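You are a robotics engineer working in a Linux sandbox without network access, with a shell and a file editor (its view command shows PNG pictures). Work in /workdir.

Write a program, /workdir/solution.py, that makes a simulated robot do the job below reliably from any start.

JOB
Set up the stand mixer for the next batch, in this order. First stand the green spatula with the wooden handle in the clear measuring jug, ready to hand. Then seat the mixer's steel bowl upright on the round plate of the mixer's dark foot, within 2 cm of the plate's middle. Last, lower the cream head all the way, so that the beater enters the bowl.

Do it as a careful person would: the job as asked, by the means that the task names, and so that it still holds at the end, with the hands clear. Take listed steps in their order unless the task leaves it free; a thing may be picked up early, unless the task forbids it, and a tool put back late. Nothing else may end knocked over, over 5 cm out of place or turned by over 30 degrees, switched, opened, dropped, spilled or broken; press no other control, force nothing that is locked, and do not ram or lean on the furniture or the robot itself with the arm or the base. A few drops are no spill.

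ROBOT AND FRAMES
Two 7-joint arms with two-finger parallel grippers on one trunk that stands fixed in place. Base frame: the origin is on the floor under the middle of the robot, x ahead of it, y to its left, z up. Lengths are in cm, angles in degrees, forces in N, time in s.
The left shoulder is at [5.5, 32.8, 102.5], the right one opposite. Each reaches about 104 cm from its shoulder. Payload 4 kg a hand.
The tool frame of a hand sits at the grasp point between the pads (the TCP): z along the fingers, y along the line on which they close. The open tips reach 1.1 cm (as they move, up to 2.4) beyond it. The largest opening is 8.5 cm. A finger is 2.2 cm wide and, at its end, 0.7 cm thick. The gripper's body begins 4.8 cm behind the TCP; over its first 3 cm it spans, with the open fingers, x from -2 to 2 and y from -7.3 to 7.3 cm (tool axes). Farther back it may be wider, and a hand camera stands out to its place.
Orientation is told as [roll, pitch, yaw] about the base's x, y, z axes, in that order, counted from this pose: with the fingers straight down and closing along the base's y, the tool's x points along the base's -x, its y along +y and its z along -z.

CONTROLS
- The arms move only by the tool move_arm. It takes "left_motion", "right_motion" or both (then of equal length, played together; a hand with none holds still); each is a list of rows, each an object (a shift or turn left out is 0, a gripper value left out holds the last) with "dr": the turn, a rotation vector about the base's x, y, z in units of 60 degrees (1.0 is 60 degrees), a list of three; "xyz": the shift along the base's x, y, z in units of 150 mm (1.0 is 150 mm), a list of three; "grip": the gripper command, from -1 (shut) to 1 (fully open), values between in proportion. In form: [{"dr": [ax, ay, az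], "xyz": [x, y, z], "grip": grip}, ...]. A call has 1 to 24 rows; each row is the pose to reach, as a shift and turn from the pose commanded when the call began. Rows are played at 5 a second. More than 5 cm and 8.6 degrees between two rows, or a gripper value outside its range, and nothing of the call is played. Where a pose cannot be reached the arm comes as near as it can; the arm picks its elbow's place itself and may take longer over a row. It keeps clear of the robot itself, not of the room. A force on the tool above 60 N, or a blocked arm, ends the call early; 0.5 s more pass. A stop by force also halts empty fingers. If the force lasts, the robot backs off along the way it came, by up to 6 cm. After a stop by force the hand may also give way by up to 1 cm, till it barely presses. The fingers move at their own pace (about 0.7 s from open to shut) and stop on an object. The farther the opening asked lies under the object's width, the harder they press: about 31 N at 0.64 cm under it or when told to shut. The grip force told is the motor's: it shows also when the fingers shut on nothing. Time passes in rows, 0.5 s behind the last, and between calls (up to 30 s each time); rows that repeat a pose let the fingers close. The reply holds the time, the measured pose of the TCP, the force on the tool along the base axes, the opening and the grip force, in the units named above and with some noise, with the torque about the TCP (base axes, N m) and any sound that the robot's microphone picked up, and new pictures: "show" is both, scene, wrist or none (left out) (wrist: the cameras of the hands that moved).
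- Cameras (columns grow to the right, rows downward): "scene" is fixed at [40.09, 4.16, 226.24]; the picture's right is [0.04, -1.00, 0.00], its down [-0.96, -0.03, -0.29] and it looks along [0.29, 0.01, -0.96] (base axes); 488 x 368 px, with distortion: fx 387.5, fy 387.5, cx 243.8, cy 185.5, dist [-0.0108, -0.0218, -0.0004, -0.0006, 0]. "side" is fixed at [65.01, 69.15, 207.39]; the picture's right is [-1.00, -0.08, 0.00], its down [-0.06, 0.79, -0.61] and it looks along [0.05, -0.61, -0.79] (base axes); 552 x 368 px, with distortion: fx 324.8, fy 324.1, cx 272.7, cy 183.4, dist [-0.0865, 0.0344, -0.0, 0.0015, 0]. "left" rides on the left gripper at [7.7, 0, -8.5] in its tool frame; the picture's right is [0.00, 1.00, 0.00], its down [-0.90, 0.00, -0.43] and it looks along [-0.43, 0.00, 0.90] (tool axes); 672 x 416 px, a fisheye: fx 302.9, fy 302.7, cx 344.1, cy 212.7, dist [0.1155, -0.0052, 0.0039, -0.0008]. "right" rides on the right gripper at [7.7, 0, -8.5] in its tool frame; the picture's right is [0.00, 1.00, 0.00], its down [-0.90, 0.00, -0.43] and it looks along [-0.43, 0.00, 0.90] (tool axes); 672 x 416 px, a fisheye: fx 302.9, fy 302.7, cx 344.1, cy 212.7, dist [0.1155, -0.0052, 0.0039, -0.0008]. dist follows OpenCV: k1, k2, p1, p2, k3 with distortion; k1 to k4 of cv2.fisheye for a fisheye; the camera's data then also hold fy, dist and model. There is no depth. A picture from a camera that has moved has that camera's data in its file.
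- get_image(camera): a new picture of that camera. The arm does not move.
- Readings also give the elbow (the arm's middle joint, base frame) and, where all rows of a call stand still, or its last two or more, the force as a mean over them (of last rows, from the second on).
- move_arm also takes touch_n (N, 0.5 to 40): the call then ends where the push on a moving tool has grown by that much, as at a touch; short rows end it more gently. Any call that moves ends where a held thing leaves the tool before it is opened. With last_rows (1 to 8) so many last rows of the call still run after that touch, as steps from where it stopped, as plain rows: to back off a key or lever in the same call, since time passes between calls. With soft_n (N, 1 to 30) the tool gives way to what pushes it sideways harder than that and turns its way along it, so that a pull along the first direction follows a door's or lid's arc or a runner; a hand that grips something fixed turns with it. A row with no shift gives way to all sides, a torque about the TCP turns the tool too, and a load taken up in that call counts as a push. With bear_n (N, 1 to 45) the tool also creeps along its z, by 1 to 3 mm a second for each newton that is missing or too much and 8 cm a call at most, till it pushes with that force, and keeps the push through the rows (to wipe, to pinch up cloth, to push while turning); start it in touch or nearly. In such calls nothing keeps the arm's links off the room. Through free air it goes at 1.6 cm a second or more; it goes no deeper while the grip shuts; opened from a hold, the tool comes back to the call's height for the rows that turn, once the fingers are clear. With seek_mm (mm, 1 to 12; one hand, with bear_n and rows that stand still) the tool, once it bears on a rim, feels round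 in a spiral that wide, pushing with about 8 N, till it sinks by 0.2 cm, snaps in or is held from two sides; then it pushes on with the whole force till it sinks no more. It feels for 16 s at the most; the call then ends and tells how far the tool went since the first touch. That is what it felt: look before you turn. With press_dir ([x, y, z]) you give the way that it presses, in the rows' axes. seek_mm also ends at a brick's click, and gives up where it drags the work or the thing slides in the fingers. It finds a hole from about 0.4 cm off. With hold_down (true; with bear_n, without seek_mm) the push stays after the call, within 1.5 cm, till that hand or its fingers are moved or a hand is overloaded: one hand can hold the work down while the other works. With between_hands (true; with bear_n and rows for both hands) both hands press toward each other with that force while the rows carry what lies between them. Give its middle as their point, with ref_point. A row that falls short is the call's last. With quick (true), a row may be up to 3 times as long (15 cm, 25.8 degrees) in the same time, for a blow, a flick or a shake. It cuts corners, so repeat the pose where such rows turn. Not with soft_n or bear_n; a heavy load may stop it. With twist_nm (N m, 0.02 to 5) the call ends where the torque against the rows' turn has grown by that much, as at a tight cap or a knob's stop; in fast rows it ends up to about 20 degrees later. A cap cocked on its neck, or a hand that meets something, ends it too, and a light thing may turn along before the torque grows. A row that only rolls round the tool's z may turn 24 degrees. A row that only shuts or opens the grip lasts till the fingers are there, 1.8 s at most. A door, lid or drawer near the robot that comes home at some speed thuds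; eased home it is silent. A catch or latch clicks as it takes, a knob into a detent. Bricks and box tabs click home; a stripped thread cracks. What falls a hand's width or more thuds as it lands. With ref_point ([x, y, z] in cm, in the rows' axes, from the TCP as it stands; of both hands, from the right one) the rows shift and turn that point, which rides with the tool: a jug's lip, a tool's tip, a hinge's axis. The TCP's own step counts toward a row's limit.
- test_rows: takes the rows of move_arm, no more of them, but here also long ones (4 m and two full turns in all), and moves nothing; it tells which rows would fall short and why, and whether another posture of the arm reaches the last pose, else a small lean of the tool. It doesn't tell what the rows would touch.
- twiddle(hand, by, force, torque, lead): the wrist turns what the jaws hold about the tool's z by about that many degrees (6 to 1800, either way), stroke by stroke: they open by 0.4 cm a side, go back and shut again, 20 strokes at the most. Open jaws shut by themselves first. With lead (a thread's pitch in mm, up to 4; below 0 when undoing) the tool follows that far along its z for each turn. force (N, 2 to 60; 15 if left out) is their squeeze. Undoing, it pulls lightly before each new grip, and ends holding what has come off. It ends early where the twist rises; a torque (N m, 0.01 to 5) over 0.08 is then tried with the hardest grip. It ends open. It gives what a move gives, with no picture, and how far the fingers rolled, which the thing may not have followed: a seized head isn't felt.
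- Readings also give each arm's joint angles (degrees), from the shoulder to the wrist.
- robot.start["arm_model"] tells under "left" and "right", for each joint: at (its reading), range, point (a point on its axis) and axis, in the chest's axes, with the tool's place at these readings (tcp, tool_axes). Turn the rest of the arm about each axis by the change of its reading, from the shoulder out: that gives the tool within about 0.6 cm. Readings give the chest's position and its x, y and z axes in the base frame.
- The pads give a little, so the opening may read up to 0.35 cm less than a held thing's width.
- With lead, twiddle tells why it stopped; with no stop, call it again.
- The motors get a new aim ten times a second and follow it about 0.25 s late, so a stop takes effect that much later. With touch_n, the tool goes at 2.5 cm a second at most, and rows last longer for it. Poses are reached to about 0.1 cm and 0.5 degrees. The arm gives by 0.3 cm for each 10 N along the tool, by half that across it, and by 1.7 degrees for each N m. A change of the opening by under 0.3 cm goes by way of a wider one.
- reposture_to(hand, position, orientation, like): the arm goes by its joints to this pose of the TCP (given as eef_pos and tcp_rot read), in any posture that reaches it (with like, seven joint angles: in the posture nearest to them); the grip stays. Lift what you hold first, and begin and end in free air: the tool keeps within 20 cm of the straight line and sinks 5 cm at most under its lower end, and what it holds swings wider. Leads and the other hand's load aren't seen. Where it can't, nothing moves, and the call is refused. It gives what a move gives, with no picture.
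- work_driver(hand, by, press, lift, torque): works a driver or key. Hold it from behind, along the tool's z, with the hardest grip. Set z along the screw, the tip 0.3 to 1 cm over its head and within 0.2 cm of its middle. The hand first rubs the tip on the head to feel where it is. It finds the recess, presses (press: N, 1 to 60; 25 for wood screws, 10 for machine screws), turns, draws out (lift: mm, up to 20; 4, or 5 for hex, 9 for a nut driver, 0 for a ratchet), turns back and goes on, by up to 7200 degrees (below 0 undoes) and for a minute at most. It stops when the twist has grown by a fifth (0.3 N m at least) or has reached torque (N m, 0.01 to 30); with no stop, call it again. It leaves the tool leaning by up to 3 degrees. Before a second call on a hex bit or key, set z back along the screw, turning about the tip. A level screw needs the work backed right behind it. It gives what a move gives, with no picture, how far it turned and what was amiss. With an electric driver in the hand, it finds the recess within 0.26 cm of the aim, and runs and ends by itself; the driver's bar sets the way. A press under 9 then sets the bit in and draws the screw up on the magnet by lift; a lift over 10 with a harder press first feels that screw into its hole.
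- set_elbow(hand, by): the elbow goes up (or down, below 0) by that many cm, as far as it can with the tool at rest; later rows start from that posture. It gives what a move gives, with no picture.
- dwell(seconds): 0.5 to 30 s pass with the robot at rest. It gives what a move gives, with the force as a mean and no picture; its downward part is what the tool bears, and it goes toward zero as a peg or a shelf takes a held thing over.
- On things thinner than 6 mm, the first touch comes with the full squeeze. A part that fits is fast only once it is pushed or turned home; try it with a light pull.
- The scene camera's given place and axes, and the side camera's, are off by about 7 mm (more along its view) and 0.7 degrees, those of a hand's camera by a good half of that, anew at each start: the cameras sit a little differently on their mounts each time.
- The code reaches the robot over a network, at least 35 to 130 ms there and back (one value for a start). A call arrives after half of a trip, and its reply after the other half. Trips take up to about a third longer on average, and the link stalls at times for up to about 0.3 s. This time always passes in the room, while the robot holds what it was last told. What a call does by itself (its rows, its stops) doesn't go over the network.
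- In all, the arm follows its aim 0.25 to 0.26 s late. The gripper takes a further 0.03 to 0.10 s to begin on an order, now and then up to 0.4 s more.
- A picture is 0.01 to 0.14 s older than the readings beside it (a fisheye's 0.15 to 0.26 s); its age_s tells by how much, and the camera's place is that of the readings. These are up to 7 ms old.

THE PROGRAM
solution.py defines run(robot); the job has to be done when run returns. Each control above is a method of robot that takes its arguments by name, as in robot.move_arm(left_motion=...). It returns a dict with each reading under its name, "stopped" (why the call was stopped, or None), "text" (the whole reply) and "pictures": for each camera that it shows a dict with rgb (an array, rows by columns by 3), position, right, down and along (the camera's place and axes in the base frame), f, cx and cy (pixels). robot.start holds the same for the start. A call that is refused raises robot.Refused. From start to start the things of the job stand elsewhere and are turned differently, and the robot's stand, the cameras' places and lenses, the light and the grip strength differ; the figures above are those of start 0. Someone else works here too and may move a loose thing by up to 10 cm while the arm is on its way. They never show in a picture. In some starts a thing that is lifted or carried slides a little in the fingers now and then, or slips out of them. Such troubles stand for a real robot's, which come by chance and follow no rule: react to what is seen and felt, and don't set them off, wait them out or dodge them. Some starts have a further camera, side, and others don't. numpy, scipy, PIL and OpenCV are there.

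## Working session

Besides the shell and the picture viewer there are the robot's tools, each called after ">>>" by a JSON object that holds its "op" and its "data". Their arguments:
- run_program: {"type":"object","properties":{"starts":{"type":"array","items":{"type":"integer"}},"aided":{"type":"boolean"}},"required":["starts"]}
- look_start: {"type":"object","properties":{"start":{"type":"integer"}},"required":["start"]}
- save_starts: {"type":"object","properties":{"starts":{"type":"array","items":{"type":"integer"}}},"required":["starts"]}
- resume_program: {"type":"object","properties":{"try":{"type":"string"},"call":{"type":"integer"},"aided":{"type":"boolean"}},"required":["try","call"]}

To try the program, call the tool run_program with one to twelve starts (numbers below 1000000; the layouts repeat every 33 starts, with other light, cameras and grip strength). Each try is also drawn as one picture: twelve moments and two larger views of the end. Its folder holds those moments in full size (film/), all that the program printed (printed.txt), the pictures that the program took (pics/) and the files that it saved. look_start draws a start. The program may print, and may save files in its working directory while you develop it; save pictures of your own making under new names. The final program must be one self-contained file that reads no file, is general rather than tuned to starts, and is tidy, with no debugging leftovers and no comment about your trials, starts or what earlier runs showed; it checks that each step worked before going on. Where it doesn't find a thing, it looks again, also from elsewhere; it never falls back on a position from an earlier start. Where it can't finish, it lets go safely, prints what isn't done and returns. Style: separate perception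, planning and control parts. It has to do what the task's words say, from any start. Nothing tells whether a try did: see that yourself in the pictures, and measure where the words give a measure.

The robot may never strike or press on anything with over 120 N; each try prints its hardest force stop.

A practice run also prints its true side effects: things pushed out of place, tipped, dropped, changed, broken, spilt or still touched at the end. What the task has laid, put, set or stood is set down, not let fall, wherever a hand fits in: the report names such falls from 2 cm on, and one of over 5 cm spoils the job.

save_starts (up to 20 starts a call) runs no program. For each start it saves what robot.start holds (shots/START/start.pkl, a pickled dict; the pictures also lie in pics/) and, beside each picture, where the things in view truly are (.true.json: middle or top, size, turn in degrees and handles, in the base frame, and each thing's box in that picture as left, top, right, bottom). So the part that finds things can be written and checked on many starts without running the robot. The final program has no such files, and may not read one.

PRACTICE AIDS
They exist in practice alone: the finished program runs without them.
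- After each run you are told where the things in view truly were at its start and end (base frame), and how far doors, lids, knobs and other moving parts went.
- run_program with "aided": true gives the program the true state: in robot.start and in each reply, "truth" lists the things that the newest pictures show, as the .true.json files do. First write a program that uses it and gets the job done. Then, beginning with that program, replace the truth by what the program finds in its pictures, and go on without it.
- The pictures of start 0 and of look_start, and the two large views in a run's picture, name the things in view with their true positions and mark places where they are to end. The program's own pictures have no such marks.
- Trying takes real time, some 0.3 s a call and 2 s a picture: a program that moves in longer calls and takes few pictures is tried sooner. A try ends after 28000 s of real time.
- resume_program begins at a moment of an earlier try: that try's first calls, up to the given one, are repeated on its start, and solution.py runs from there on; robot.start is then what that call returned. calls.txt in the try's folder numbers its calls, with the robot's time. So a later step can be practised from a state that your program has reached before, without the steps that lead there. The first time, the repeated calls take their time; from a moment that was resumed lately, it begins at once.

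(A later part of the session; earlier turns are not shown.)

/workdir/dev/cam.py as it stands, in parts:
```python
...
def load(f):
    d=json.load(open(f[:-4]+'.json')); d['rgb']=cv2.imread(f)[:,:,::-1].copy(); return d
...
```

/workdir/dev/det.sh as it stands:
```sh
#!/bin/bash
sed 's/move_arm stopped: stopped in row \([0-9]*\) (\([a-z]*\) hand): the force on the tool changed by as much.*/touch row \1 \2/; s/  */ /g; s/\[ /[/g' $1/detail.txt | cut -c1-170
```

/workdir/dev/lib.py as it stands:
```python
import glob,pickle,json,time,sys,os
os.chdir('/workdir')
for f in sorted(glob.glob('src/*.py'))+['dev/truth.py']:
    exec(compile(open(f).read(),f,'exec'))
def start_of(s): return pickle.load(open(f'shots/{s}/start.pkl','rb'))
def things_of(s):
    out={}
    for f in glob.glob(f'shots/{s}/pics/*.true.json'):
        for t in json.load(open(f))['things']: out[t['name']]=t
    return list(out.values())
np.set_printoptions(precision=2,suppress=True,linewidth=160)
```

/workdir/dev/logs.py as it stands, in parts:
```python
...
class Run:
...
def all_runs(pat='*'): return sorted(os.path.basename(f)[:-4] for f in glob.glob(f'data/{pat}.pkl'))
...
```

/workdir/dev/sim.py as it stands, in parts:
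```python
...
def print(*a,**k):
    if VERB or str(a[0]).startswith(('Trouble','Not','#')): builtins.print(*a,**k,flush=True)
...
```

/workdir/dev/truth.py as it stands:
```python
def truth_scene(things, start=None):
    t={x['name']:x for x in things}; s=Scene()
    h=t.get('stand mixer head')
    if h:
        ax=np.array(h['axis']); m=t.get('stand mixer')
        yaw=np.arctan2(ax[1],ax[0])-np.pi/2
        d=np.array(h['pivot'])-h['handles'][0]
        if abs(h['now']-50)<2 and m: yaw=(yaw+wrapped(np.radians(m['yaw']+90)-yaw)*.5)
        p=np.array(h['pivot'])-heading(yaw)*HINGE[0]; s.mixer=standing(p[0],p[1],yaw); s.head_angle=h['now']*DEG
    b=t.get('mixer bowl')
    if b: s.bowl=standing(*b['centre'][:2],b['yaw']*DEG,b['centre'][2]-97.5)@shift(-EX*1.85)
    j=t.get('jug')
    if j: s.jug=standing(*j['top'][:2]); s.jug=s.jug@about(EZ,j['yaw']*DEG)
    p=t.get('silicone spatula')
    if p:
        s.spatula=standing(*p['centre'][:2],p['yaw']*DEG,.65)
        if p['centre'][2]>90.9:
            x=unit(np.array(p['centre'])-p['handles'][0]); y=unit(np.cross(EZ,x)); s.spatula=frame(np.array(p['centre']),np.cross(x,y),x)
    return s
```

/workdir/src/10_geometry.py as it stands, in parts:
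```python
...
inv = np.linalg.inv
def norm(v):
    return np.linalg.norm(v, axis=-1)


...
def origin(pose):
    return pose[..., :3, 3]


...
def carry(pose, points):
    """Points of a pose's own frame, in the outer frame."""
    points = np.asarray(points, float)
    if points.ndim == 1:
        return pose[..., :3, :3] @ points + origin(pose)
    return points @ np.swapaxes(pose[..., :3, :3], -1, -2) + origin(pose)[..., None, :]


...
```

```bash
cd /workdir; for s in 13 14 15 16 17 19 20 21 22 33 36 51; do cp runs/019_start$s/log.pkl data/019_start$s.pkl; done; ls data | head -5; du -sh data runs; df -h . | tail -1; dev/det.sh runs/019_start14 | head -90
```

```text
008_start0.pkl
009_start1.pkl
009_start2.pkl
009_start3.pkl
009_start4.pkl
1.4G	data
3.0G	runs
/dev/vda        252G  5.8G   76G   8% /
== survey call 0 t=0 cpu=0
 find mixer v4+4 True s0.58 1.0s [78.07 5.36 89.99] yaw 0 tilt 0 err [0.37 0.36 -0.01] 0.3deg
 find bowl v4+4 True s0.54 1.1s [86.63 34.09 89.99] yaw 0 tilt 0 err [0.19 0.39 -0.02] 0.3deg
 find bag v4+4 True s0.58 1.0s [94.84 -50.97 90.08] yaw 180 tilt 0 
 map_room bag v4+4 s0.58 1.3s [94.84 -50.97 90.08] yaw 180 tilt 0 
 jug_places v4+4 s0.00 3.6s [[61.86 -28.69] [84.68 -42.99] [84.65 -61.08] [58.24 -44.05]] 
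 spot_jug jug v8+4 True s0.33 0.2s [61.32 -28.99 89.95] yaw 1 tilt 0 err [-0.08 0.11 -0.05] 0.0deg
== stand_spatula call 25 t=42 cpu=9
 find spatula v12+4 True s0.64 4.4s [57.52 -0.85 90.72] yaw 96 tilt 0 err [-0.28 0.15 0.07] 0.6deg
 track jug v12+4 True s0.33 0.5s [61.22 -28.87 89.97] yaw 1 tilt 0 err [-0.18 0.23 -0.03] 0.0deg
 track spatula v16+1 True s0.65 0.2s [57.68 -1.05 90.72] yaw 95 tilt 0 err [-0.12 -0.05 0.07] 0.1deg
 home 15.37 [0.17 -0.23 -0. ] [0.03 -0.2 -0.59]
 track spatula v17+1 True s0.66 0.3s [57.69 -1.06 90.72] yaw 95 tilt 0 err [-0.11 -0.06 0.07] 0.0deg
 home 15.36 [0.02 -0. -0.07] [-0.08 0.09 0.13]
 track spatula v18+1 True s0.54 0.1s [57.66 -1.07 90.73] yaw 95 tilt 0 err [-0.14 -0.07 0.08] 0.1deg
 in_hand spatula v19+1 s0.57 0.2s [57.79 -1.14 96.47] yaw 94 tilt 3 err [-0.01 -0.14 0.27] 0.3deg
 [48] touch row 3 right
Trouble: the spatula can't be stood in the jug with this grip.
== stand_spatula call 50 t=86 cpu=17
 find spatula v20+4 True s0.66 3.9s [60.42 -1.1 90.69] yaw 95 tilt 0 err [-0.08 -0. 0.04] 0.1deg
 track jug v20+4 True s0.28 0.5s [61.29 -29.05 89.93] yaw 1 tilt 0 err [-0.11 0.05 -0.07] 0.0deg
 track spatula v24+1 True s0.64 0.3s [60.51 -1.13 90.7 ] yaw 95 tilt 0 err [0.01 -0.03 0.05] 0.3deg
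 home 15.80 [0.09 0.03 -0.01] [-0.09 0.09 -0.09]
 track spatula v25+1 True s0.62 0.3s [60.5 -1.15 90.7 ] yaw 95 tilt 0 err [-0. -0.05 0.05] 0.3deg
 home 15.84 [-0.04 -0.02 -0.03] [-0.08 0.09 -0.1 ]
 track spatula v26+1 True s0.51 0.1s [60.49 -1.19 90.71] yaw 95 tilt 0 err [-0.01 -0.09 0.06] 0.2deg
 in_hand spatula v27+1 s0.52 0.2s [60.45 -1.23 96.29] yaw 94 tilt 3 err [0.05 -0.13 0.29] 0.3deg
 [74] touch row 3 right
Trouble: the spatula can't be stood in the jug with this grip.
== stand_spatula call 76 t=130 cpu=25
 find spatula v28+4 True s0.67 3.7s [60.38 -1.31 90.7 ] yaw 94 tilt 0 err [-0.12 -0.01 0.05] 0.2deg
 track jug v28+4 True s0.26 0.6s [61.25 -29.06 89.91] yaw 1 tilt 0 err [-0.15 0.04 -0.09] 0.0deg
 track spatula v32+1 True s0.63 0.3s [60.47 -1.35 90.69] yaw 94 tilt 0 err [-0.03 -0.05 0.04] 0.2deg
 home 16.21 [0.04 -0.03 0.06] [0.1 0.11 -0.08]
 track spatula v33+1 True s0.64 0.3s [60.46 -1.36 90.69] yaw 94 tilt 0 err [-0.04 -0.06 0.04] 0.2deg
 home 16.24 [0.07 -0.06 -0.12] [0.11 0.21 -0.11]
 track spatula v34+1 True s0.52 0.1s [60.48 -1.41 90.69] yaw 94 tilt 0 err [-0.02 -0.11 0.04] 0.3deg
 in_hand spatula v35+1 s0.53 0.2s [60.6 -1.49 96.3 ] yaw 93 tilt 2 err [0.1 -0.09 0.2 ] 0.0deg
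 [101] touch row 3 right
Trouble: the spatula can't be stood in the jug with this grip.
== stand_spatula call 103 t=175 cpu=32
 find spatula v36+4 True s0.66 3.7s [60.51 1.77 90.71] yaw 94 tilt 0 err [-0.09 0.07 0.06] 0.3deg
 track jug v36+4 True s0.26 0.5s [61.28 -29.08 89.89] yaw 1 tilt 0 err [-0.12 0.02 -0.11] 0.0deg
 track spatula v40+1 True s0.66 0.2s [60.56 1.71 90.68] yaw 94 tilt 0 err [-0.04 0.01 0.03] 0.3deg
 home 12.08 [0.02 -0.06 -0.07] [-0.09 -0.11 0.02]
 track spatula v41+1 True s0.67 0.2s [60.57 1.73 90.69] yaw 94 tilt 0 err [-0.03 0.03 0.04] 0.3deg
 home 12.09 [0.03 0.03 0.03] [0.03 -0.1 -0.09]
 track spatula v42+1 True s0.55 0.0s [60.6 1.68 90.68] yaw 94 tilt 0 err [-0. -0.02 0.03] 0.2deg
 in_hand spatula v43+1 s0.59 0.2s [60.59 1.63 96.17] yaw 93 tilt 1 err [0.09 -0.07 0.07] 0.1deg
 track jug v44+4 True s0.20 0.4s [61.55 -29.14 89.89] yaw 2 tilt 0 err [0.15 -0.04 -0.11] 0.0deg
 in_hand spatula v48+4 s0.42 0.5s [60.74 -28.82 121.8 ] yaw -52 tilt 88 err [-0.06 0.08 0.2 ] 0.0deg
 stays jug v48+4 True s0.18 0.4s [61.75 -29.07 89.92] yaw 2 tilt 0 err [0.35 0.03 -0.08] 0.0deg
 home 2.94 [0.54 0.12 0.03] [1.54 1.1 -5.1 ]
 in_hand spatula v52+4 s0.47 0.6s [61.21 -28.7 121.7 ] yaw 88 tilt 90 err [0.01 0.1 0.1 ] 0.0deg
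 stays jug v52+4 True s0.15 0.4s [61.79 -29.04 89.92] yaw 2 tilt 0 err [0.39 0.06 -0.08] 0.0deg
 home 2.58 [-0.05 0.18 0.06] [-0.3 0.02 -3.13]
 [144] touch row 7 right
 tip [0.01 0.03 0.15]
 stays jug v56+3 True s0.17 0.2s [61.79 -29.04 89.92] yaw 2 tilt 0 err [0.39 0.06 -0.08] 0.0deg
 [148] touch row 1 right
 find spatula v59+4 True s0.55 3.6s [65.24 -31.07 103.06] yaw 148 tilt 69 shifted [3.59 -2.17 -0.75] err [-0.06 0.13 0.26] 0.0deg
 track jug v59+4 True s0.20 0.4s [61.55 -29.18 89.93] yaw 3 tilt 0 err [0.15 -0.08 -0.07] 0.0deg
== seat_bowl call 159 t=252 cpu=49
 find mixer v63+4 True s0.58 1.2s [77.7 5.18 89.97] yaw -0 tilt 0 err [-0. 0.18 -0.03] 0.1deg
 find bowl v63+4 True s0.53 1.1s [86.48 33.87 89.94] yaw -0 tilt 0 err [0.05 0.14 -0.06] 0.5deg
 track bowl v67+4 True s0.56 0.6s [86.44 33.82 89.99] yaw -0 tilt 0 err [0.01 0.09 -0.02] 0.4deg
 see_bowl_handle bowl v67+4 s0.00 0.2s [86.43 33.81 90. ] yaw 0 tilt 0 err [0. 0.1 -0. ] 0.2deg
 track bowl v71+1 True s0.62 0.2s [86.44 33.77 89.99] yaw 1 tilt 0 err [0. 0.07 -0.02] 0.6deg
 home 4.00 [0.04 -0.08 0.02] [-0.16 0.06 0.51]
 track bowl v72+1 True s0.61 0.2s [86.45 33.8 89.98] yaw 1 tilt 0 err [0. 0.12 -0.02] 0.8deg
 home 3.97 [0.05 0.06 -0.01] [-0.08 -0.02 0.28]
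 track bowl v73+1 True s0.54 0.1s [86.53 33.76 89.98] yaw 1 tilt 0 err [0.08 0.07 -0.02] 0.8deg
 in_hand bowl v74+1 s0.53 0.9s [85.37 32.3 90.99] yaw 10 tilt 7 shifted [-1.09 -1.34 -1.29] err [0.07 0.35 -0.18] 1.5deg
 in_hand bowl v75+4 s0.52 2.5s [74.91 10.14 97.58] yaw -62 tilt 7 err [0.2 0.09 0.05] 2.2deg
 track mixer v75+4 True s0.50 1.0s [77.84 5.13 89.98] yaw 0 tilt 0 err [0.14 0.13 -0.02] 0.0deg
 in_hand bowl v79+4 s0.59 2.5s [77.32 5.78 95.51] yaw -60 tilt 0 err [0.17 0.11 0.12] 3.8deg
 track mixer v79+4 True s0.58 1.1s [77.84 5.13 89.97] yaw 0 tilt 0 err [0.14 0.13 -0.03] 0.2deg
 [196] touch row 1 left
 seat True [0.01 0.12 0.05]
 track bowl v83+1 True s0.49 0.1s [77.48 5.95 94.12] yaw -59 tilt 0 err [0.19 0.11 0.03] 4.9deg
 find mixer v84+4 True s0.54 1.9s [77.82 5.13 89.97] yaw 0 tilt 0 err [0.12 0.13 -0.03] 0.0deg
 find bowl v84+4 True s0.56 1.5s [77.53 6.08 94.09] yaw -59 tilt 0 err [0.26 0.19 -0. ] 5.1deg
== lower_head call 207 t=324 cpu=68
 find mixer v88+4 True s0.55 1.5s [77.76 5.13 89.97] yaw -0 tilt 0 err [0.06 0.13 -0.03] 0.1deg
 see_head v88+4 s0.00 0.7s 50.0 
 track mixer v92+4 True s0.47 1.3s [77.76 5.18 89.96] yaw 0 tilt 0 err [0.06 0.18 -0.04] 0.1deg
 track bowl v92+4 True s0.54 0.5s [77.57 6.09 94.06] yaw -58 tilt 0 err [0.32 0.22 -0.03] 5.7deg
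 home 4.92 [-0.02 0.14 -0.03] [0.06 -0.1 0.05]
 track mixer v96+4 True s0.47 1.0s [77.76 5.19 89.97] yaw 0 tilt 0 err [0.06 0.19 -0.03] 0.2deg
 track bowl v96+4 True s0.53 0.6s [77.56 6.09 94.07] yaw -58 tilt 0 err [0.32 0.23 -0.03] 6.0deg
```

```bash
cd /workdir; grep -c '<<<<' runs/019_*/detail.txt; grep '<<<<' runs/019_*/detail.txt | sed 's/  */ /g' | cut -c6-190; grep -h -E '^  (tip|seat|head)' runs/019_*/detail.txt | sort
```

```text
runs/019_start13/detail.txt:0
runs/019_start14/detail.txt:0
runs/019_start15/detail.txt:0
runs/019_start16/detail.txt:0
runs/019_start17/detail.txt:0
runs/019_start19/detail.txt:0
runs/019_start20/detail.txt:3
runs/019_start21/detail.txt:0
runs/019_start22/detail.txt:1
runs/019_start33/detail.txt:0
runs/019_start36/detail.txt:0
runs/019_start51/detail.txt:0
019_start20/detail.txt: in_hand bowl v51+4 s0.25 2.3s [77.05 15.81 96.24] yaw 20 tilt 16 shifted [-4.11 -0.34 -0.4 ] err [ 2.51 -2.14 2.34] 4.8deg <<<<<<
019_start20/detail.txt: find bowl v55+4 True s0.51 1.2s [60.14 19.99 89.94] yaw 20 tilt 0 shifted [ 9.46 -2.5 -1.48] err [ 0.18 1.21 -0.06] 34.6deg <<<<<<
019_start20/detail.txt: track bowl v59+4 True s0.53 0.6s [60.09 19.85 89.94] yaw 20 tilt 0 err [ 0.14 1.07 -0.06] 34.6deg <<<<<<
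019_start22/detail.txt: in_hand bowl v50+1 s0.64 0.9s [65.71 24.15 91.52] yaw -1 tilt 8 shifted [-2.51 0.12 -1.02] err [-0.97 0.08 1.17] 2.5deg <<<<<<
  head True [ 0.02 -0.07  0.01]
  head True [ 0.06 -0.13 -0.01]
  head True [ 0.12 -0.12  0.09]
  head True [ 0.17 -0.27 -0.01]
  head True [-0.01  0.03  0.14]
  head True [-0.02 -0.04  0.03]
  head True [-0.08  0.01 -0.03]
  head True [-0.1  -0.04 -0.04]
  head True [-0.17 -0.1   0.13]
  head True [-0.22 -0.23 -0.03]
  head True [0.01 0.12 0.2 ]
  head True [0.03 0.04 0.05]
  seat True [ 0.   -0.01 -0.01]
  seat True [ 0.07  0.03 -0.03]
  seat True [ 0.09  0.03 -0.15]
  seat True [ 0.09  0.08 -0.02]
  seat True [-0.04 -0.    0.17]
  seat True [-0.08  0.05  0.03]
  seat True [-0.1  -0.04  0.01]
  seat True [-0.11 -0.11 -0.  ]
  seat True [-0.17  0.12  0.09]
  seat True [-0.2  -0.13  0.01]
  seat True [0.   0.04 0.06]
  seat True [0.01 0.12 0.05]
  tip [ 0.08 -0.07  0.19]
  tip [ 0.17 -0.26  0.29]
  tip [ 0.2  -0.06  0.26]
  tip [-0.05  0.08  0.35]
  tip [-0.06 -0.09  0.26]
  tip [-0.09 -0.12  0.15]
  tip [-0.09 -0.31  0.27]
  tip [-0.1   0.11  0.19]
  tip [-0.12  0.42  0.12]
  tip [0.01 0.03 0.15]
  tip [0.02 0.1  0.32]
  tip [0.05 0.02 0.29]
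```

```bash
cd /workdir; dev/det.sh runs/019_start20 | sed -n '/== seat_bowl/,$p' | head -60; cat dev/why.py; cat dev/sim.py
```

```text
== seat_bowl call 81 t=114 cpu=24
 find mixer v39+4 True s0.56 1.2s [85.99 13.75 89.92] yaw -84 tilt 0 err [0.27 -0.01 -0.08] 0.3deg
 find bowl v39+4 True s0.48 1.2s [56.88 23.3 89.99] yaw 1 tilt 0 err [0.31 0.15 -0.01] 1.2deg
 track bowl v43+4 True s0.50 0.5s [56.96 23.22 89.95] yaw 2 tilt 0 err [0.39 0.09 -0.04] 1.7deg
 see_bowl_handle bowl v43+4 s0.00 0.2s [56.98 23.21 89.96] yaw 6 tilt 0 err [0.38 0.23 -0.03] 6.4deg
 track bowl v47+1 True s0.55 0.1s [56.53 23.1 89.95] yaw 6 tilt 0 err [-0.05 0.11 -0.05] 5.7deg
 home 2.94 [-0.45 0.04 0.05] [-0.07 0.26 -0.9 ]
 track bowl v48+1 True s0.53 0.1s [56.46 23.08 89.95] yaw 5 tilt 0 err [-0.12 0.08 -0.05] 5.3deg
 home 2.92 [-0.19 0.02 -0.06] [-0.14 -0.16 -0.24]
 track bowl v49+1 True s0.56 0.1s [56.53 23.03 89.95] yaw 5 tilt 0 err [-0.04 0.02 -0.05] 5.1deg
 in_hand bowl v50+1 s0.67 0.8s [54.72 22.84 91.64] yaw 9 tilt 5 shifted [-1.76 -0.2 -0.67] err [-0.17 0.13 -0.02] 4.3deg
 in_hand bowl v51+4 s0.25 2.3s [77.05 15.81 96.24] yaw 20 tilt 16 shifted [-4.11 -0.34 -0.4 ] err [2.51 -2.14 2.34] 4.8deg <<<<<<
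 track mixer v51+4 True s0.45 0.9s [85.76 13.62 89.85] yaw -84 tilt 0 err [0.04 -0.14 -0.15] 0.2deg
 [120] touch row 1 left
Trouble: the bowl can't be brought to the plate with this grip.
== seat_bowl call 122 t=182 cpu=36
 find mixer v55+4 True s0.55 1.2s [85.82 13.7 89.83] yaw -84 tilt 0 err [0.1 -0.07 -0.17] 0.3deg
 find bowl v55+4 True s0.51 1.2s [60.14 19.99 89.94] yaw 20 tilt 0 shifted [9.46 -2.5 -1.48] err [0.18 1.21 -0.06] 34.6deg <<<<<<
 track bowl v59+4 True s0.53 0.6s [60.09 19.85 89.94] yaw 20 tilt 0 err [0.14 1.07 -0.06] 34.6deg <<<<<<
 see_bowl_handle bowl v59+4 s0.00 0.2s [60.08 19.84 89.93] yaw -13 tilt 0 err [0.19 0.03 -0.07] 1.8deg
 track bowl v63+1 True s0.56 0.2s [59.72 14.2 90. ] yaw -8 tilt 0 shifted [-0.37 -5.65 0.07] err [0.14 0.12 0. ] 6.6deg
 home 4.05 [-0.58 -6.02 0.11] [-6.53 -2.53 4.86]
 track bowl v64+1 True s0.58 0.2s [59.62 14.28 89.99] yaw -8 tilt 0 err [0.04 0.21 -0.01] 6.7deg
 home 3.31 [-0.02 0.09 -0.05] [-0.32 0.33 0.04]
 track bowl v65+1 True s0.45 0.3s [59.52 14.15 89.99] yaw -9 tilt 0 err [-0.07 0.05 -0. ] 6.0deg
 in_hand bowl v66+1 s0.54 0.8s [58.27 14.04 92.04] yaw -7 tilt 4 shifted [-1.14 -0.1 -0.35] err [-0.12 0. 0.11] 4.8deg
 in_hand bowl v67+4 s0.55 2.3s [80.43 15.12 97.43] yaw 24 tilt 5 err [-0.15 -0.03 0.15] 4.5deg
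 track mixer v67+4 True s0.47 0.9s [85.68 13.6 89.82] yaw -83 tilt 0 err [-0.04 -0.16 -0.18] 0.1deg
 in_hand bowl v71+4 s0.57 2.1s [84.85 13.32 95.52] yaw 23 tilt 0 err [-0.25 0.04 0.12] 4.0deg
 track mixer v71+4 True s0.42 1.0s [85.72 13.58 89.83] yaw -83 tilt 0 err [-0. -0.18 -0.17] 0.1deg
 [163] touch row 1 left
 seat True [-0.08 0.05 0.03]
 track bowl v75+1 True s0.62 0.3s [85.06 13.09 94.07] yaw 23 tilt 0 err [-0.19 0.12 -0.04] 6.7deg
 find mixer v76+4 True s0.49 1.3s [85.7 13.66 89.81] yaw -83 tilt 0 err [-0.02 -0.1 -0.19] 0.1deg
 find bowl v76+4 True s0.52 1.2s [85.07 13.18 94.04] yaw 23 tilt 0 err [-0.17 0.18 -0.07] 7.0deg
== lower_head call 174 t=257 cpu=54
 find mixer v80+4 True s0.50 1.4s [85.7 13.62 89.81] yaw -83 tilt 0 err [-0.02 -0.14 -0.19] 0.1deg
 see_head v80+4 s0.00 0.7s 50.0 
 track mixer v84+4 True s0.44 1.4s [85.72 13.71 89.81] yaw -84 tilt 0 err [0. -0.05 -0.19] 0.2deg
 track bowl v84+4 True s0.41 0.7s [85.09 13.17 94.05] yaw 24 tilt 1 err [-0.15 0.2 -0.06] 8.2deg
 home 7.61 [0.02 0.13 0. ] [0.1 0.06 -0.44]
 track mixer v88+4 True s0.45 1.0s [85.77 13.71 89.81] yaw -84 tilt 0 err [0.05 -0.05 -0.19] 0.2deg
 track bowl v88+4 True s0.40 0.5s [85.11 13.21 94.06] yaw 25 tilt 1 err [-0.14 0.26 -0.05] 8.9deg
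 home 7.59 [0.03 -0.04 -0.02] [0.09 0.05 0.03]
 [196] touch row 11 left
 head True [-0.17 -0.1 0.13]
 see_head v92+4 s0.00 1.0s 0.5 
 see_head v96+4 s0.00 0.7s 0.5 
Done: the spatula stands in the jug, the bowl is on the plate and the head is down.
== end call 211 t=312 cpu=64 pictures 100
import sys; args=sys.argv[1:]; __name__='x'
exec(open('/workdir/dev/sim.py').read())
from collections import Counter
LAST=[]
_bp=best_plan
def best_plan(posture,legs,dislike,stay,dead):
    r=_bp(posture,legs,dislike,stay,dead); LAST.append((posture,legs,dislike,stay,r)); return r
def explain(posture,legs,dislike,stay,r):
    arm=legs[0].space.arm; n=len(dislike)
    ok=np.logical_and.reduce([arm.reaches(l.goal) for l in legs]); pick=np.flatnonzero(ok)
    if stay:
        here=np.repeat(arm.forward(posture[None])[0],n,0); legs=[Leg('here',here,Space(arm,[])),replace(legs[0],steps=4)]+legs[1:]
    builtins.print('   ',arm.hand,[l.name for l in legs][-3:],'stay' if stay else '', 'n',n,'reach',len(pick),'plan',r and round(r.cost,1),end=' ')
    if not len(pick): builtins.print(); return
    pick=pick[:1500]; worst={}
    for si,(tool,space) in enumerate(stations(legs,pick)):
        for s in space.solids:
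            g=replace(space,solids=[s]).hand_gaps(tool,pick)
            for k,part in enumerate(('pad','load','hand')): worst[s[0],part,si]=np.minimum(worst.get((s[0],part,si),99),g[:,k])
    keys=list(worst); M=np.array([worst[k] for k in keys]); best=np.argsort(-M.min(0))
    builtins.print('free',(M.min(0)>0).sum(),'best',[(pick[b].item(),round(M[:,b].min().item(),1),keys[M[:,b].argmin()]) for b in best[:3]])
    good=pick[M.min(0)>0][:60]
    if len(good) and not r:
        q=arm.seeds(legs[0].goal[good],10) if not stay else np.tile(posture,(len(good),1,1)); g=np.repeat(good,q.shape[1]); q,arr=arm.solve(q.reshape(-1,7),legs[0].goal[g],14); why=Counter(); alive=arr.copy(); why['noik']=int((~arr).sum())
        for i,(tool,space) in enumerate(stations(legs,g)):
            q,arr=arm.solve(q,tool,3); pts=arm.forward(q)[1]; why['ik',i]+=int((alive&~arr).sum()); alive&=arr
            for s in space.solids:
                bad=replace(space,solids=[s]).link_gap(pts)<=0; why[s[0]]+=int((alive&bad).sum()); alive&=~bad
        builtins.print('        ',+why,'alive',alive.sum())
for seed in map(int,args[1:]):
    mode=args[0]
    s=seed%100; robot=R(); robot.start=start_of(s); W.sc=truth_scene(things_of(s)); W.sc.edge,W.sc.bag=room(s)
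    W.rng=np.random.default_rng(seed); W.hold=None; W.steps=W.hops=0; W.sag=None
    W.slip=W.rng.choice(['spatula','spatula','bowl']) if 's' in mode else None; W.mover=W.rng.choice(['spatula','jug','bowl']) if 'm' in mode else None
    job=Job(robot)
    for k in range(5):
        LAST.clear()
        try: job.carry_on(); builtins.print(seed,'ok'); break
        except Trouble as t:
            if 'slipped' in str(t): continue
            f=lambda p:f'({p[0,3]:.0f},{p[1,3]:.0f},{yaw_of(p)/DEG:.0f})'
            builtins.print(seed,t,*[n+f(getattr(W.sc,n)) for n in('spatula','jug','bowl','mixer','bag','edge')])
            for x in [x for x in LAST if x[4] is None][-2:]: explain(*x)
            break
"""Kinematic stand-in: planning only. usage: sim.py mode first last [variants]"""
exec(open('/workdir/dev/lib.py').read())
import copy, builtins
VERB=int(os.environ.get('V',0))
def print(*a,**k):
    if VERB or str(a[0]).startswith(('Trouble','Not','#')): builtins.print(*a,**k,flush=True)
class W: pass
def clear_of(sc,name,pose):
    sh=np.array([[5.5,32.8,102],[5.5,-32.8,102]])
    s2=replace(sc,**{name:None},edge=None)
    balls=placed(pose,{'spatula':SPATULA_BALLS,'bowl':BOWL_BALLS,'jug':np.array([(0,0,z,5.8) for z in (5,10)]+[(9,0,8,1.5)])}[name])
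    g=min((d(balls[:,:3])-balls[:,3]).min() for n,d in obstacles(s2,sh) if n not in('worktop','unseen','jug handle'))
    x=carry(inv(sc.edge),origin(pose))[0]
    return g>0 and {'spatula':1,'bowl':6,'jug':6}[name]<x<52
class SimHand(Hand):
    def __init__(s,robot,name,readings): Hand0.__init__(s,robot,name,readings); s.q=np.radians(robot.start[name+'_joint angles']); s.op=8.5
    tool=property(lambda s:s.arm.forward(s.q[None])[0][0]); posture=property(lambda s:s.q); opening=property(lambda s:s.op)
    def grip(s,o):
        s.op=o
        if o==0:
            if norm(carry(head_pose(W.sc.mixer,W.sc.head_angle),BAR)-origin(s.tool))<1.6: s.op=1.1
            for n,w in(('spatula',1.8),('bowl',.7)):
                l=carry(inv(getattr(W.sc,n)),origin(s.tool))
                if (n=='spatula' and abs(l[1])<2 and abs(l[2])<4 and abs(l[0])<13) or (n=='bowl' and abs(norm(l[:2])-9.8)<1.5 and l[2]<15):
                    W.hold=(s,n,inv(s.tool)@getattr(W.sc,n)); s.op=w
                    if n=='bowl':
                        ax=unit(np.cross(EZ,origin(W.sc.bowl)-origin(s.tool))); g=origin(s.tool); W.sag=inv(s.tool)@shift(g)@about(ax,W.rng.uniform(2,12)*DEG)@shift(-g)@s.tool
        elif W.hold and W.hold[0] is s:
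            n=W.hold[1]; W.hold=None; p=getattr(W.sc,n)
            if n=='bowl': W.sc.bowl=standing(*origin(p)[:2],yaw_of(p),PLATE_TOP if off_centre(p,W.sc.mixer)<6 else 0)
            elif abs(p[2,0])<.5: W.sc.spatula=standing(*origin(p)[:2],yaw_of(p),.65)
    def moved(s):
        W.steps+=1
        if W.hold and W.hold[0] is s:
            _,n,h=W.hold
            if n=='bowl' and W.sag is not None: W.hold=(s,n,W.sag@h); W.sag=None; h=W.hold[2]
            setattr(W.sc,n,s.tool@h)
            if n==W.slip and W.rng.random()<(.06 if n=='spatula' else .03):
                p=s.tool@h
                for k in range(200):
                    new=standing(*(origin(p)[:2]+W.rng.normal(size=2)*(3+k/10)),yaw_of(p)+W.rng.normal()*.5,.65 if n=='spatula' else 0)
                    if clear_of(W.sc,n,new): break
                print('  SLIP',n,origin(p),origin(new),yaw_of(new)/DEG); setattr(W.sc,n,new); W.hold=None; s.op=0; W.slip=None; raise Trouble('slipped')
        n=W.mover
        if n and norm(origin(s.tool)-origin(getattr(W.sc,n))-EZ*(0 if n=='spatula' else 15))<(25 if n=='jug' else 17):
            for k in range(50):
                new=shift(heading(W.rng.uniform(0,7))*W.rng.uniform(6,10))@getattr(W.sc,n)@about(EZ,W.rng.normal()*.2)
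                if clear_of(W.sc,n,new): print('  MOVE',n,origin(new)); setattr(W.sc,n,new); break
            W.mover=None
    def feel(s,poses,touch,pace=1):
        for a,b in zip([s.tool]+poses,poses):
            m,r=difference(a,b); n=int(max(norm(m)/(.5 if m[2]<-.9*norm(m) else 2),norm(r)/.1))+1
            for k in range(1,n+1):
                s.q,ok=s.arm.solve(s.q[None],between(a,b,k/n)[None],4); s.q=s.q[0]; s.moved()
                if W.hold and W.hold[0] is s and m[2]<-.9*norm(m):
                    p=getattr(W.sc,W.hold[1])
                    low=min(carry(p,SPATULA_TIP)[2]-.4,origin(p)[2]-.6) if W.hold[1]=='spatula' else origin(p)[2]-(PLATE_TOP if off_centre(p,W.sc.mixer)<6 else 0)
                    if low<WORKTOP: return True
                if s.op==1.1:
                    l=carry(inv(W.sc.mixer),carry(s.tool,EZ*1.))-HINGE; W.sc.head_angle=max(0,np.arctan2(l[2],-l[0])-np.arctan2(BAR[2],-BAR[0]))
                    if W.sc.head_angle==0: return True
        return False
    def hop(s,q,splits=2):
        q0=s.q; W.hops+=1
        for t in (.33,.66,1): s.q=q0+(q-q0)*t; s.moved()
Hand0=Hand; Hand=SimHand
Rig.look=lambda s,*a,**k:[1]; Rig.first_views=lambda s:[1]
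class Eyes:
    def __init__(s): s.s=Scene()
    def scene(s): return s.s
    def focus(s,v): return origin(W.sc.mixer)+EZ*10
    def track(s,n,v,place=None):
        setattr(s.s,n,shift(W.rng.normal(size=3)*[.05,.05,0])@getattr(W.sc,n)); return True
    find=track
    def spot_jug(s,v,p): return s.track('jug',v)
    def stays(s,n,v): return apart(origin(getattr(s.s,n)),origin(getattr(W.sc,n)))<2
    def map_room(s,v): s.s.edge=W.sc.edge; s.s.bag=W.sc.bag
    def jug_places(s,v): return [origin(W.sc.jug)]
    def put(s,n,p): setattr(s.s,n,p)
    def see_bowl_handle(s,v): pass
    def in_hand(s,n,p,t,v): return getattr(W.sc,n)
    def see_head(s,v): s.s.head_angle=W.sc.head_angle
class R: pass
def room(s):
    import re
    f=glob.glob(f'runs/*_start{s}/detail.txt')+glob.glob(f'runs/*_start{s}/printed.txt')
    for g in f:
        m=re.search(r'edge \[([^\]]*)\] (\S+) bag \(array\(\[([^\]]*)\]',open(g).read())
        if m: e=[float(x) for x in m[1].split()]; b=[float(x) for x in m[3].split(',')]; y=float(m[2])*DEG; return standing(*e[:2],y),standing(*b[:2],y)
    return standing(50,0),standing(92,-56)
_go=Worker.go
def go(self,hand,planning,reserved=None):
    try: return _go(self,hand,planning,reserved)
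    except Trouble:
        import traceback; p=planning(self.planner(hand,reserved))
        print('#   go failed',hand.name,[f.name for f in traceback.extract_stack()[-4:-1]],'plan',p and round(p.cost,1),end=' '); raise
Worker.go=go
ATTEMPTS=6
if __name__=='__main__':
  mode=sys.argv[1]
  for seed in map(int,sys.argv[2:]):
    s=seed%100; robot=R(); robot.start=start_of(s); W.sc=truth_scene(things_of(s)); W.sc.edge,W.sc.bag=room(s)
    W.rng=np.random.default_rng(seed); W.hold=None; W.steps=W.hops=0; W.sag=None
    W.slip=W.rng.choice(['spatula','spatula','bowl']) if 's' in mode else None; W.mover=W.rng.choice(['spatula','jug','bowl']) if 'm' in mode else None
    t=time.time(); print('# seed',seed,W.slip,W.mover,end=' '); run(robot); print('#  hops',W.hops,'%.0fs'%(time.time()-t))
```

View /workdir/runs/019_start20/film.png

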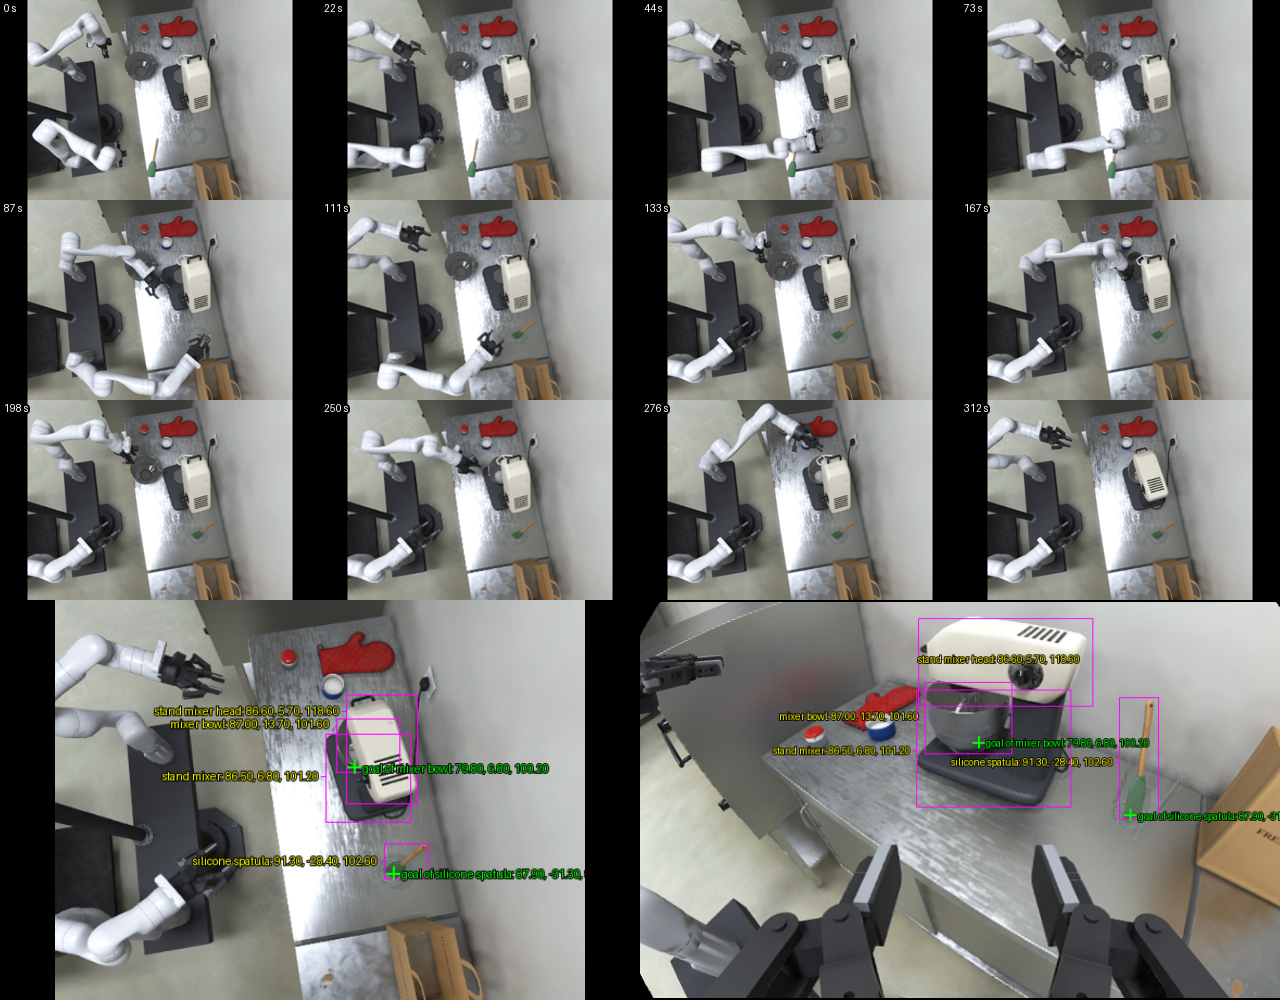

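```bash
cd /workdir; cat dev/show.py dev/logs.py dev/lib.py; python3 - <<'E'
import pickle
v,n=pickle.load(open('data/019_start20.pkl','rb'))
for i in (49,50,51,54,55,58):
    print(i,v[i]['camera'],v[i]['clock'],[ (k,x) for k,x in v[i]['truth'].items() if 'bowl' in k])
E
```

```text
# show.py run:idx ... -> dev/t.png
exec(open('/workdir/dev/logs.py').read())
ims=[]
for a in sys.argv[1:]:
    n,ii=a.split(':'); r=Run(n)
    for i in map(int,ii.split(',')):
        im=r.img(i); cv2.putText(im,f'{n} {i} {r.raw[i]["camera"]}',(4,16),0,.5,(0,0,255),2); 
        c=np.zeros((416,672,3),np.uint8); c[:min(416,im.shape[0]),:min(672,im.shape[1])]=im[:416,:672]; ims.append(c)
while len(ims)%2: ims.append(ims[0]*0)
cv2.imwrite('dev/t.png',np.vstack([np.hstack(ims[i:i+2]) for i in range(0,len(ims),2)]))
exec(open('/workdir/dev/lib.py').read()); exec(open('/workdir/dev/vis.py').read())
class Run:
    def __init__(s,name):
        s.name=name; s.raw,s.notes=pickle.load(open(f'data/{name}.pkl','rb')); s.cache={}
    def view(s,i):
        if i not in s.cache:
            r=s.raw[i]; p=dict(r['picture']); p['rgb']=cv2.imdecode(np.frombuffer(p['png'],np.uint8),1)
            if len(s.cache)>14: s.cache.pop(next(iter(s.cache)))
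            s.cache[i]=View(r['camera'],p,r['balls'],*r['own']); s.cache[i].number=i
        return s.cache[i]
    def img(s,i): return cv2.imdecode(np.frombuffer(s.raw[i]['picture']['png'],np.uint8),1)[:,:,::-1].copy()
def all_runs(pat='*'): return sorted(os.path.basename(f)[:-4] for f in glob.glob(f'data/{pat}.pkl'))
def eyes_at(note):
    kw=note[3]; e=Eyes(); e.belief=Belief(dict(kw['belief'][0]),kw['belief'][1],kw['belief'][2]); e.edge=kw['edge']; return e
def crop_at(view,belief,p,rad,size=330,names=None,text=''):
    im=draw(view,belief,names,1.,mask=False) if names else np.asarray(view.picture['rgb'])[:,:,::-1].copy(); eye=belief.eye(view); c=view.project(carry(inv(eye),p)); R=min(rad*view.picture['f']/norm(origin(eye)-p),260)
    k=size/2/R; M=np.array([[k,0,size/2-k*c[0]],[0,k,size/2-k*c[1]]]); im=cv2.warpAffine(im,M,(size,size),flags=cv2.INTER_CUBIC); cv2.putText(im,text,(2,12),0,.45,(0,0,255),1)
    return im,lambda q:view.project(carry(inv(eye),q))*k+M[:,2]
import glob,pickle,json,time,sys,os
os.chdir('/workdir')
for f in sorted(glob.glob('src/*.py'))+['dev/truth.py']:
    exec(compile(open(f).read(),f,'exec'))
def start_of(s): return pickle.load(open(f'shots/{s}/start.pkl','rb'))
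def things_of(s):
    out={}
    for f in glob.glob(f'shots/{s}/pics/*.true.json'):
        for t in json.load(open(f))['things']: out[t['name']]=t
    return list(out.values())
np.set_printoptions(precision=2,suppress=True,linewidth=160)
49 left 154.6 [('mixer bowl', {'name': 'mixer bowl', 'centre': [58.4, 23.2, 97.5], 'size': [23.7, 20.0, 15.0], 'yaw': 0.0, 'tilt': 0, 'foot_top_z': [90.0, 105.0], 'handles': [[69.6, 23.2, 100.0]]})]
50 left 157.5 [('mixer bowl', {'name': 'mixer bowl', 'centre': [57.2, 23.4, 99.0], 'size': [23.7, 20.0, 15.0], 'yaw': 5.0, 'tilt': 5, 'foot_top_z': [90.4, 107.7], 'handles': [[68.4, 24.6, 100.8]]})]
51 left 166.4 [('mixer bowl', {'name': 'mixer bowl', 'centre': [78.1, 19.4, 100.6], 'size': [23.7, 20.0, 15.0], 'yaw': 16.0, 'tilt': 44, 'foot_top_z': [84.7, 116.5], 'handles': [[88.3, 21.1, 95.7]]})]
54 side 166.4 [('mixer bowl', {'name': 'mixer bowl', 'centre': [78.1, 19.4, 100.6], 'size': [23.7, 20.0, 15.0], 'yaw': 15.0, 'tilt': 44, 'foot_top_z': [84.7, 116.5], 'handles': [[88.3, 21.1, 95.7]]})]
55 left 190.7 [('mixer bowl', {'name': 'mixer bowl', 'centre': [61.7, 19.4, 97.5], 'size': [23.7, 20.0, 15.0], 'yaw': -15.0, 'tilt': 0, 'foot_top_z': [90.0, 105.0], 'handles': [[72.5, 16.6, 100.0]]})]
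58 side 190.7 [('mixer bowl', {'name': 'mixer bowl', 'centre': [61.7, 19.4, 97.5], 'size': [23.7, 20.0, 15.0], 'yaw': -15.0, 'tilt': 0, 'foot_top_z': [90.0, 105.0], 'handles': [[72.5, 16.6, 100.0]]})]
```

```bash
cd /workdir; OMP_NUM_THREADS=1 python3 dev/show.py 019_start20:50,51,52,54; sed -n '108,124p' runs/019_start20/calls.txt | cut -c1-220
```

```text
108 157.5 s move_arm
109 157.5 s get_image
110 163.8 s move_arm
111 166.4 s move_arm
112 166.4 s get_image
113 166.5 s get_image
114 166.6 s get_image
115 166.7 s get_image
116 172.0 s reposture_to
117 173.5 s reposture_to
118 175.0 s reposture_to
119 176.5 s reposture_to
120 177.6 s move_arm
121 178.7 s move_arm
122 182.2 s move_arm
123 184.4 s reposture_to
124 186.5 s reposture_to
```

View /workdir/dev/t.png

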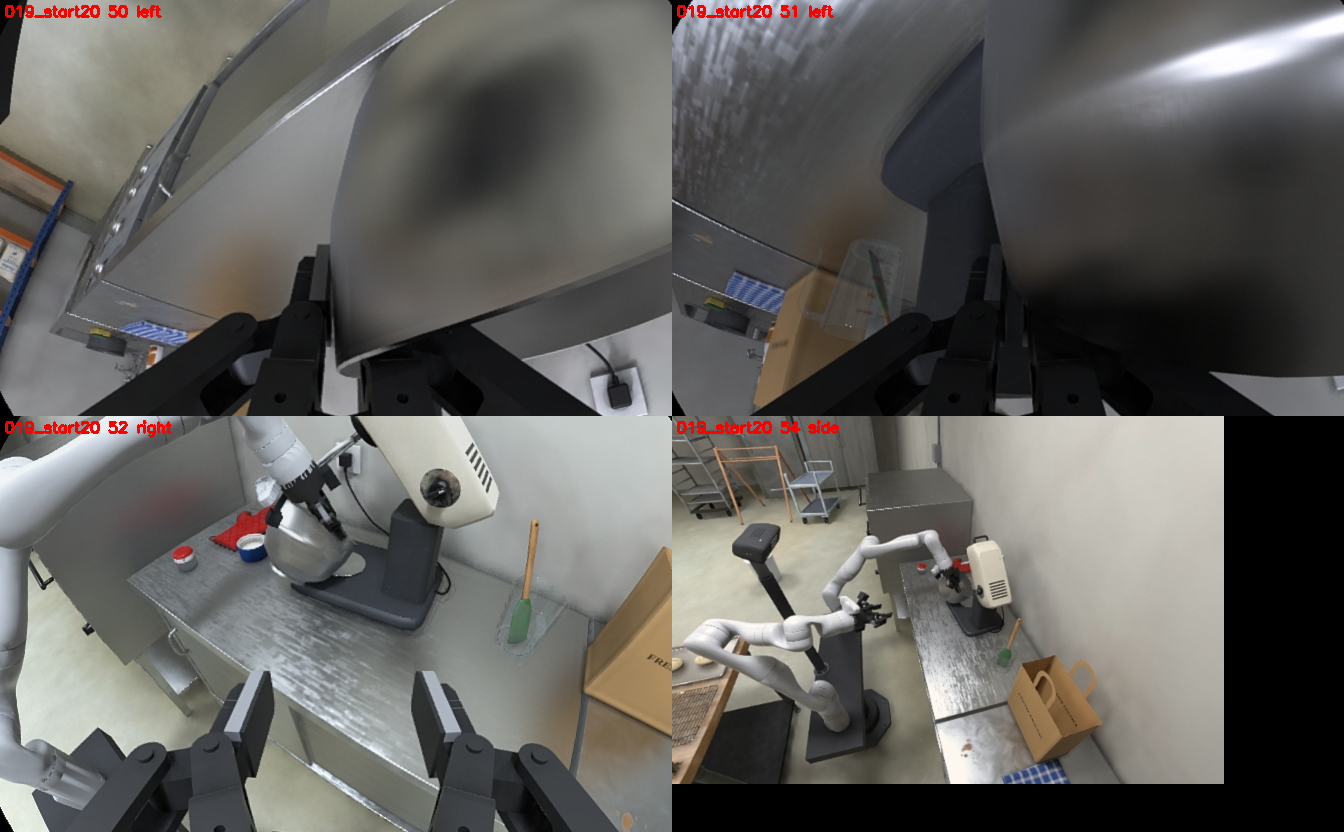

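```bash
cd /workdir; cat dev/truth.py; cat > dev/s1.py <<'E'
exec(open('/workdir/dev/logs.py').read())
for name in all_runs('01[349]*'):
    r=Run(name); out=[]
    first=None
    for n in r.notes:
        if n[0]=='in_hand bowl':
            t=n[2].get('mixer bowl'); pose,tool=n[3]['args'][1:3]
            op=[r.raw[i]['own'][0] for i in n[1] if r.raw[i]['own'] and norm(origin(r.raw[i]['tools'][r.raw[i]['camera']])-origin(tool))<.1][0]
            c=carry(inv(tool),np.array(t['centre']))
            out.append(f"{'|' if len(n[1])==1 else ''}{t['tilt']}/{op:.2f}{c}")
    print(name[:3],name[9:],' '.join(out).replace('  ',' ').replace('[ ','['))
E
OMP_NUM_THREADS=1 python3 dev/s1.py
```

```text
def truth_scene(things, start=None):
    t={x['name']:x for x in things}; s=Scene()
    h=t.get('stand mixer head')
    if h:
        ax=np.array(h['axis']); m=t.get('stand mixer')
        yaw=np.arctan2(ax[1],ax[0])-np.pi/2
        d=np.array(h['pivot'])-h['handles'][0]
        if abs(h['now']-50)<2 and m: yaw=(yaw+wrapped(np.radians(m['yaw']+90)-yaw)*.5)
        p=np.array(h['pivot'])-heading(yaw)*HINGE[0]; s.mixer=standing(p[0],p[1],yaw); s.head_angle=h['now']*DEG
    b=t.get('mixer bowl')
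    if b: s.bowl=standing(*b['centre'][:2],b['yaw']*DEG,b['centre'][2]-97.5)@shift(-EX*1.85)
    j=t.get('jug')
    if j: s.jug=standing(*j['top'][:2]); s.jug=s.jug@about(EZ,j['yaw']*DEG)
    p=t.get('silicone spatula')
    if p:
        s.spatula=standing(*p['centre'][:2],p['yaw']*DEG,.65)
        if p['centre'][2]>90.9:
            x=unit(np.array(p['centre'])-p['handles'][0]); y=unit(np.cross(EZ,x)); s.spatula=frame(np.array(p['centre']),np.cross(x,y),x)
    return s
013 0 |9/0.85[-3.92 -9.44 6.08] 8/0.73[-3.91 -9.42 6.38] 0/0.73[-3.97 -9.43 6.27]
013 12 |1/0.69[2.82 11.18 4.98] 1/0.69[2.82 11.22 4.95] 1/0.69[2.81 11.13 5.01]
013 16 |3/0.37[-3.13 -10.39  7.12] 3/0.34[-3.41 -10.37  7.45] 4/0.46[-4.38 -9.77 8.6 ]
013 18 |10/1.06[-3.82 -9.32 5.84] 12/1.17[-4.16 -9.21 5.98] 2/1.26[-4.55 -8.95 6.16]
013 3 |4/0.68[-2.28 -9.49 5.87] 5/0.68[-2.37 -9.4  5.98] 1/0.68[-2.31 -9.49 5.95]
013 7 |9/0.83[4.77 10.55 5.4 ] |10/0.78[4.58 10.66 6.04] 11/0.84[4.53 10.55 6. ] 11/0.84[4.53 10.56 6.21] 2/0.81[4.56 10.6  6.18]
014 1 |7/0.76[-3.77 -11.01  5.31] 8/0.68[-4.12 -10.81  5.87] 1/0.68[-4.11 -10.72  5.75]
014 10 |7/0.82[2.62 10.27 5.97] 8/0.86[2.78 10.17 6.09] 0/0.86[2.85 10.23 6.12]
014 11 |2/0.68[-2.23 -10.09  5.31] 2/0.74[-2.37 -9.87 5.39] 1/0.74[-2.48 -9.98 5.44]
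014 12 |6/0.73[4.04 10.7  6.62] |1/0.64[2.77 11.2  5.12] 8/0.70[4.74 10.56 5.63] |1/0.71[2.74 11.26 4.73] 4/0.72[3.65 11.04 4.84] 2/0.72[3.71 11.  4.89]
014 18 |8/0.82[2.92 -10.28  5.74] 9/0.88[2.99 -10.07  5.85] 0/0.88[3.07 -10.04  5.82]
014 2 |7/0.84[-3.35 -10.86  5.49] 8/0.92[-3.67 -10.61  5.48] 0/0.92[-3.81 -10.63  5.66]
014 4 |5/0.65[-3.19 -10.31  5.33] 5/0.65[-3.25 -10.22  5.41] 0/0.65[-3.22 -10.23  5.4 ]
014 5 |3/0.55[-2.51 -9.71 5.5 ] 4/0.55[-2.61 -9.77 5.4 ] 1/0.55[-2.63 -9.69 5.54]
014 6 |0/0.61[1.78 -11.25  4.77] 1/0.61[1.81 -11.18  4.84] 0/0.61[1.88 -11.21  4.96]
014 7 |1/0.60[1.23 10.86 5.14] 1/0.68[1.39 10.86 5.14] 0/0.68[1.42 10.88 5.22]
014 8 |4/0.59[2.71 -10.81  5.12] 5/0.62[2.71 -10.82  5.15] 0/0.62[2.76 -10.77  5.12]
014 9 |3/0.56[-2.72 -10.3  5.36] 4/0.62[-2.84 -10.29  5.36] 1/0.62[-2.87 -10.3  5.43]
019 13 |5/0.65[-2.92 -9.69 5.62] 6/0.65[-2.92 -9.6  5.57] 1/0.65[-3.03 -9.65 5.67]
019 14 |8/0.81[-3.14 -9.44 5.88] 7/0.73[-3.26 -9.5  6.14] 1/0.73[-3.28 -9.48 6.18]
019 15 |4/0.68[2.63 -10.9  5.09] 5/0.71[2.99 -10.8  5.22] 0/0.71[2.93 -10.84  5.19]
019 16 |2/0.63[2.17 -11.13  5.22] 3/0.68[2.49 -11.07  5.42] 0/0.68[2.42 -11.   5.38]
019 17 |5/0.66[-3.06 -10.26  5.56] 6/0.68[-3.28 -10.08  5.61] 0/0.68[-3.47 -10.11  5.7 ]
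019 19 |2/0.52[-2.18 -9.9  5.44] 2/0.36[-2.24 -9.94 6.37] 1/0.36[-2.24 -9.87 6.39]
019 20 |5/0.80[2.24 10.58 5.36] 44/0.61[9.2 9.21 5.36] |3/0.57[2.95 10.79 5.49] 5/0.61[3.28 10.73 5.6 ] 1/0.64[3.27 10.71 5.59]
019 21 |2/0.62[2.01 -11.08  5.07] 4/0.64[2.81 -10.83  5.32] 1/0.64[2.81 -10.85  5.31]
019 22 |0/0.34[2.45 -10.66  7.36] 3/0.36[2.54 -10.35  7.99] 1/0.36[2.6 -10.23  7.97]
019 33 |1/0.69[-2.06 -10.2  5.29] 1/0.69[-2.05 -10.14  5.32] 1/0.74[-2.11 -10.14  5.42]
019 36 |3/0.50[-1.73 -10.53  5.28] |1/0.59[1.37 -10.75  5.31] 2/0.59[1.4 -10.7  5.26] 1/0.59[1.45 -10.7  5.34]
019 51 |2/0.67[1.95 -11.19  4.88] 3/0.77[2.28 -10.9  4.93] 0/0.77[2.43 -10.97  4.93]
```

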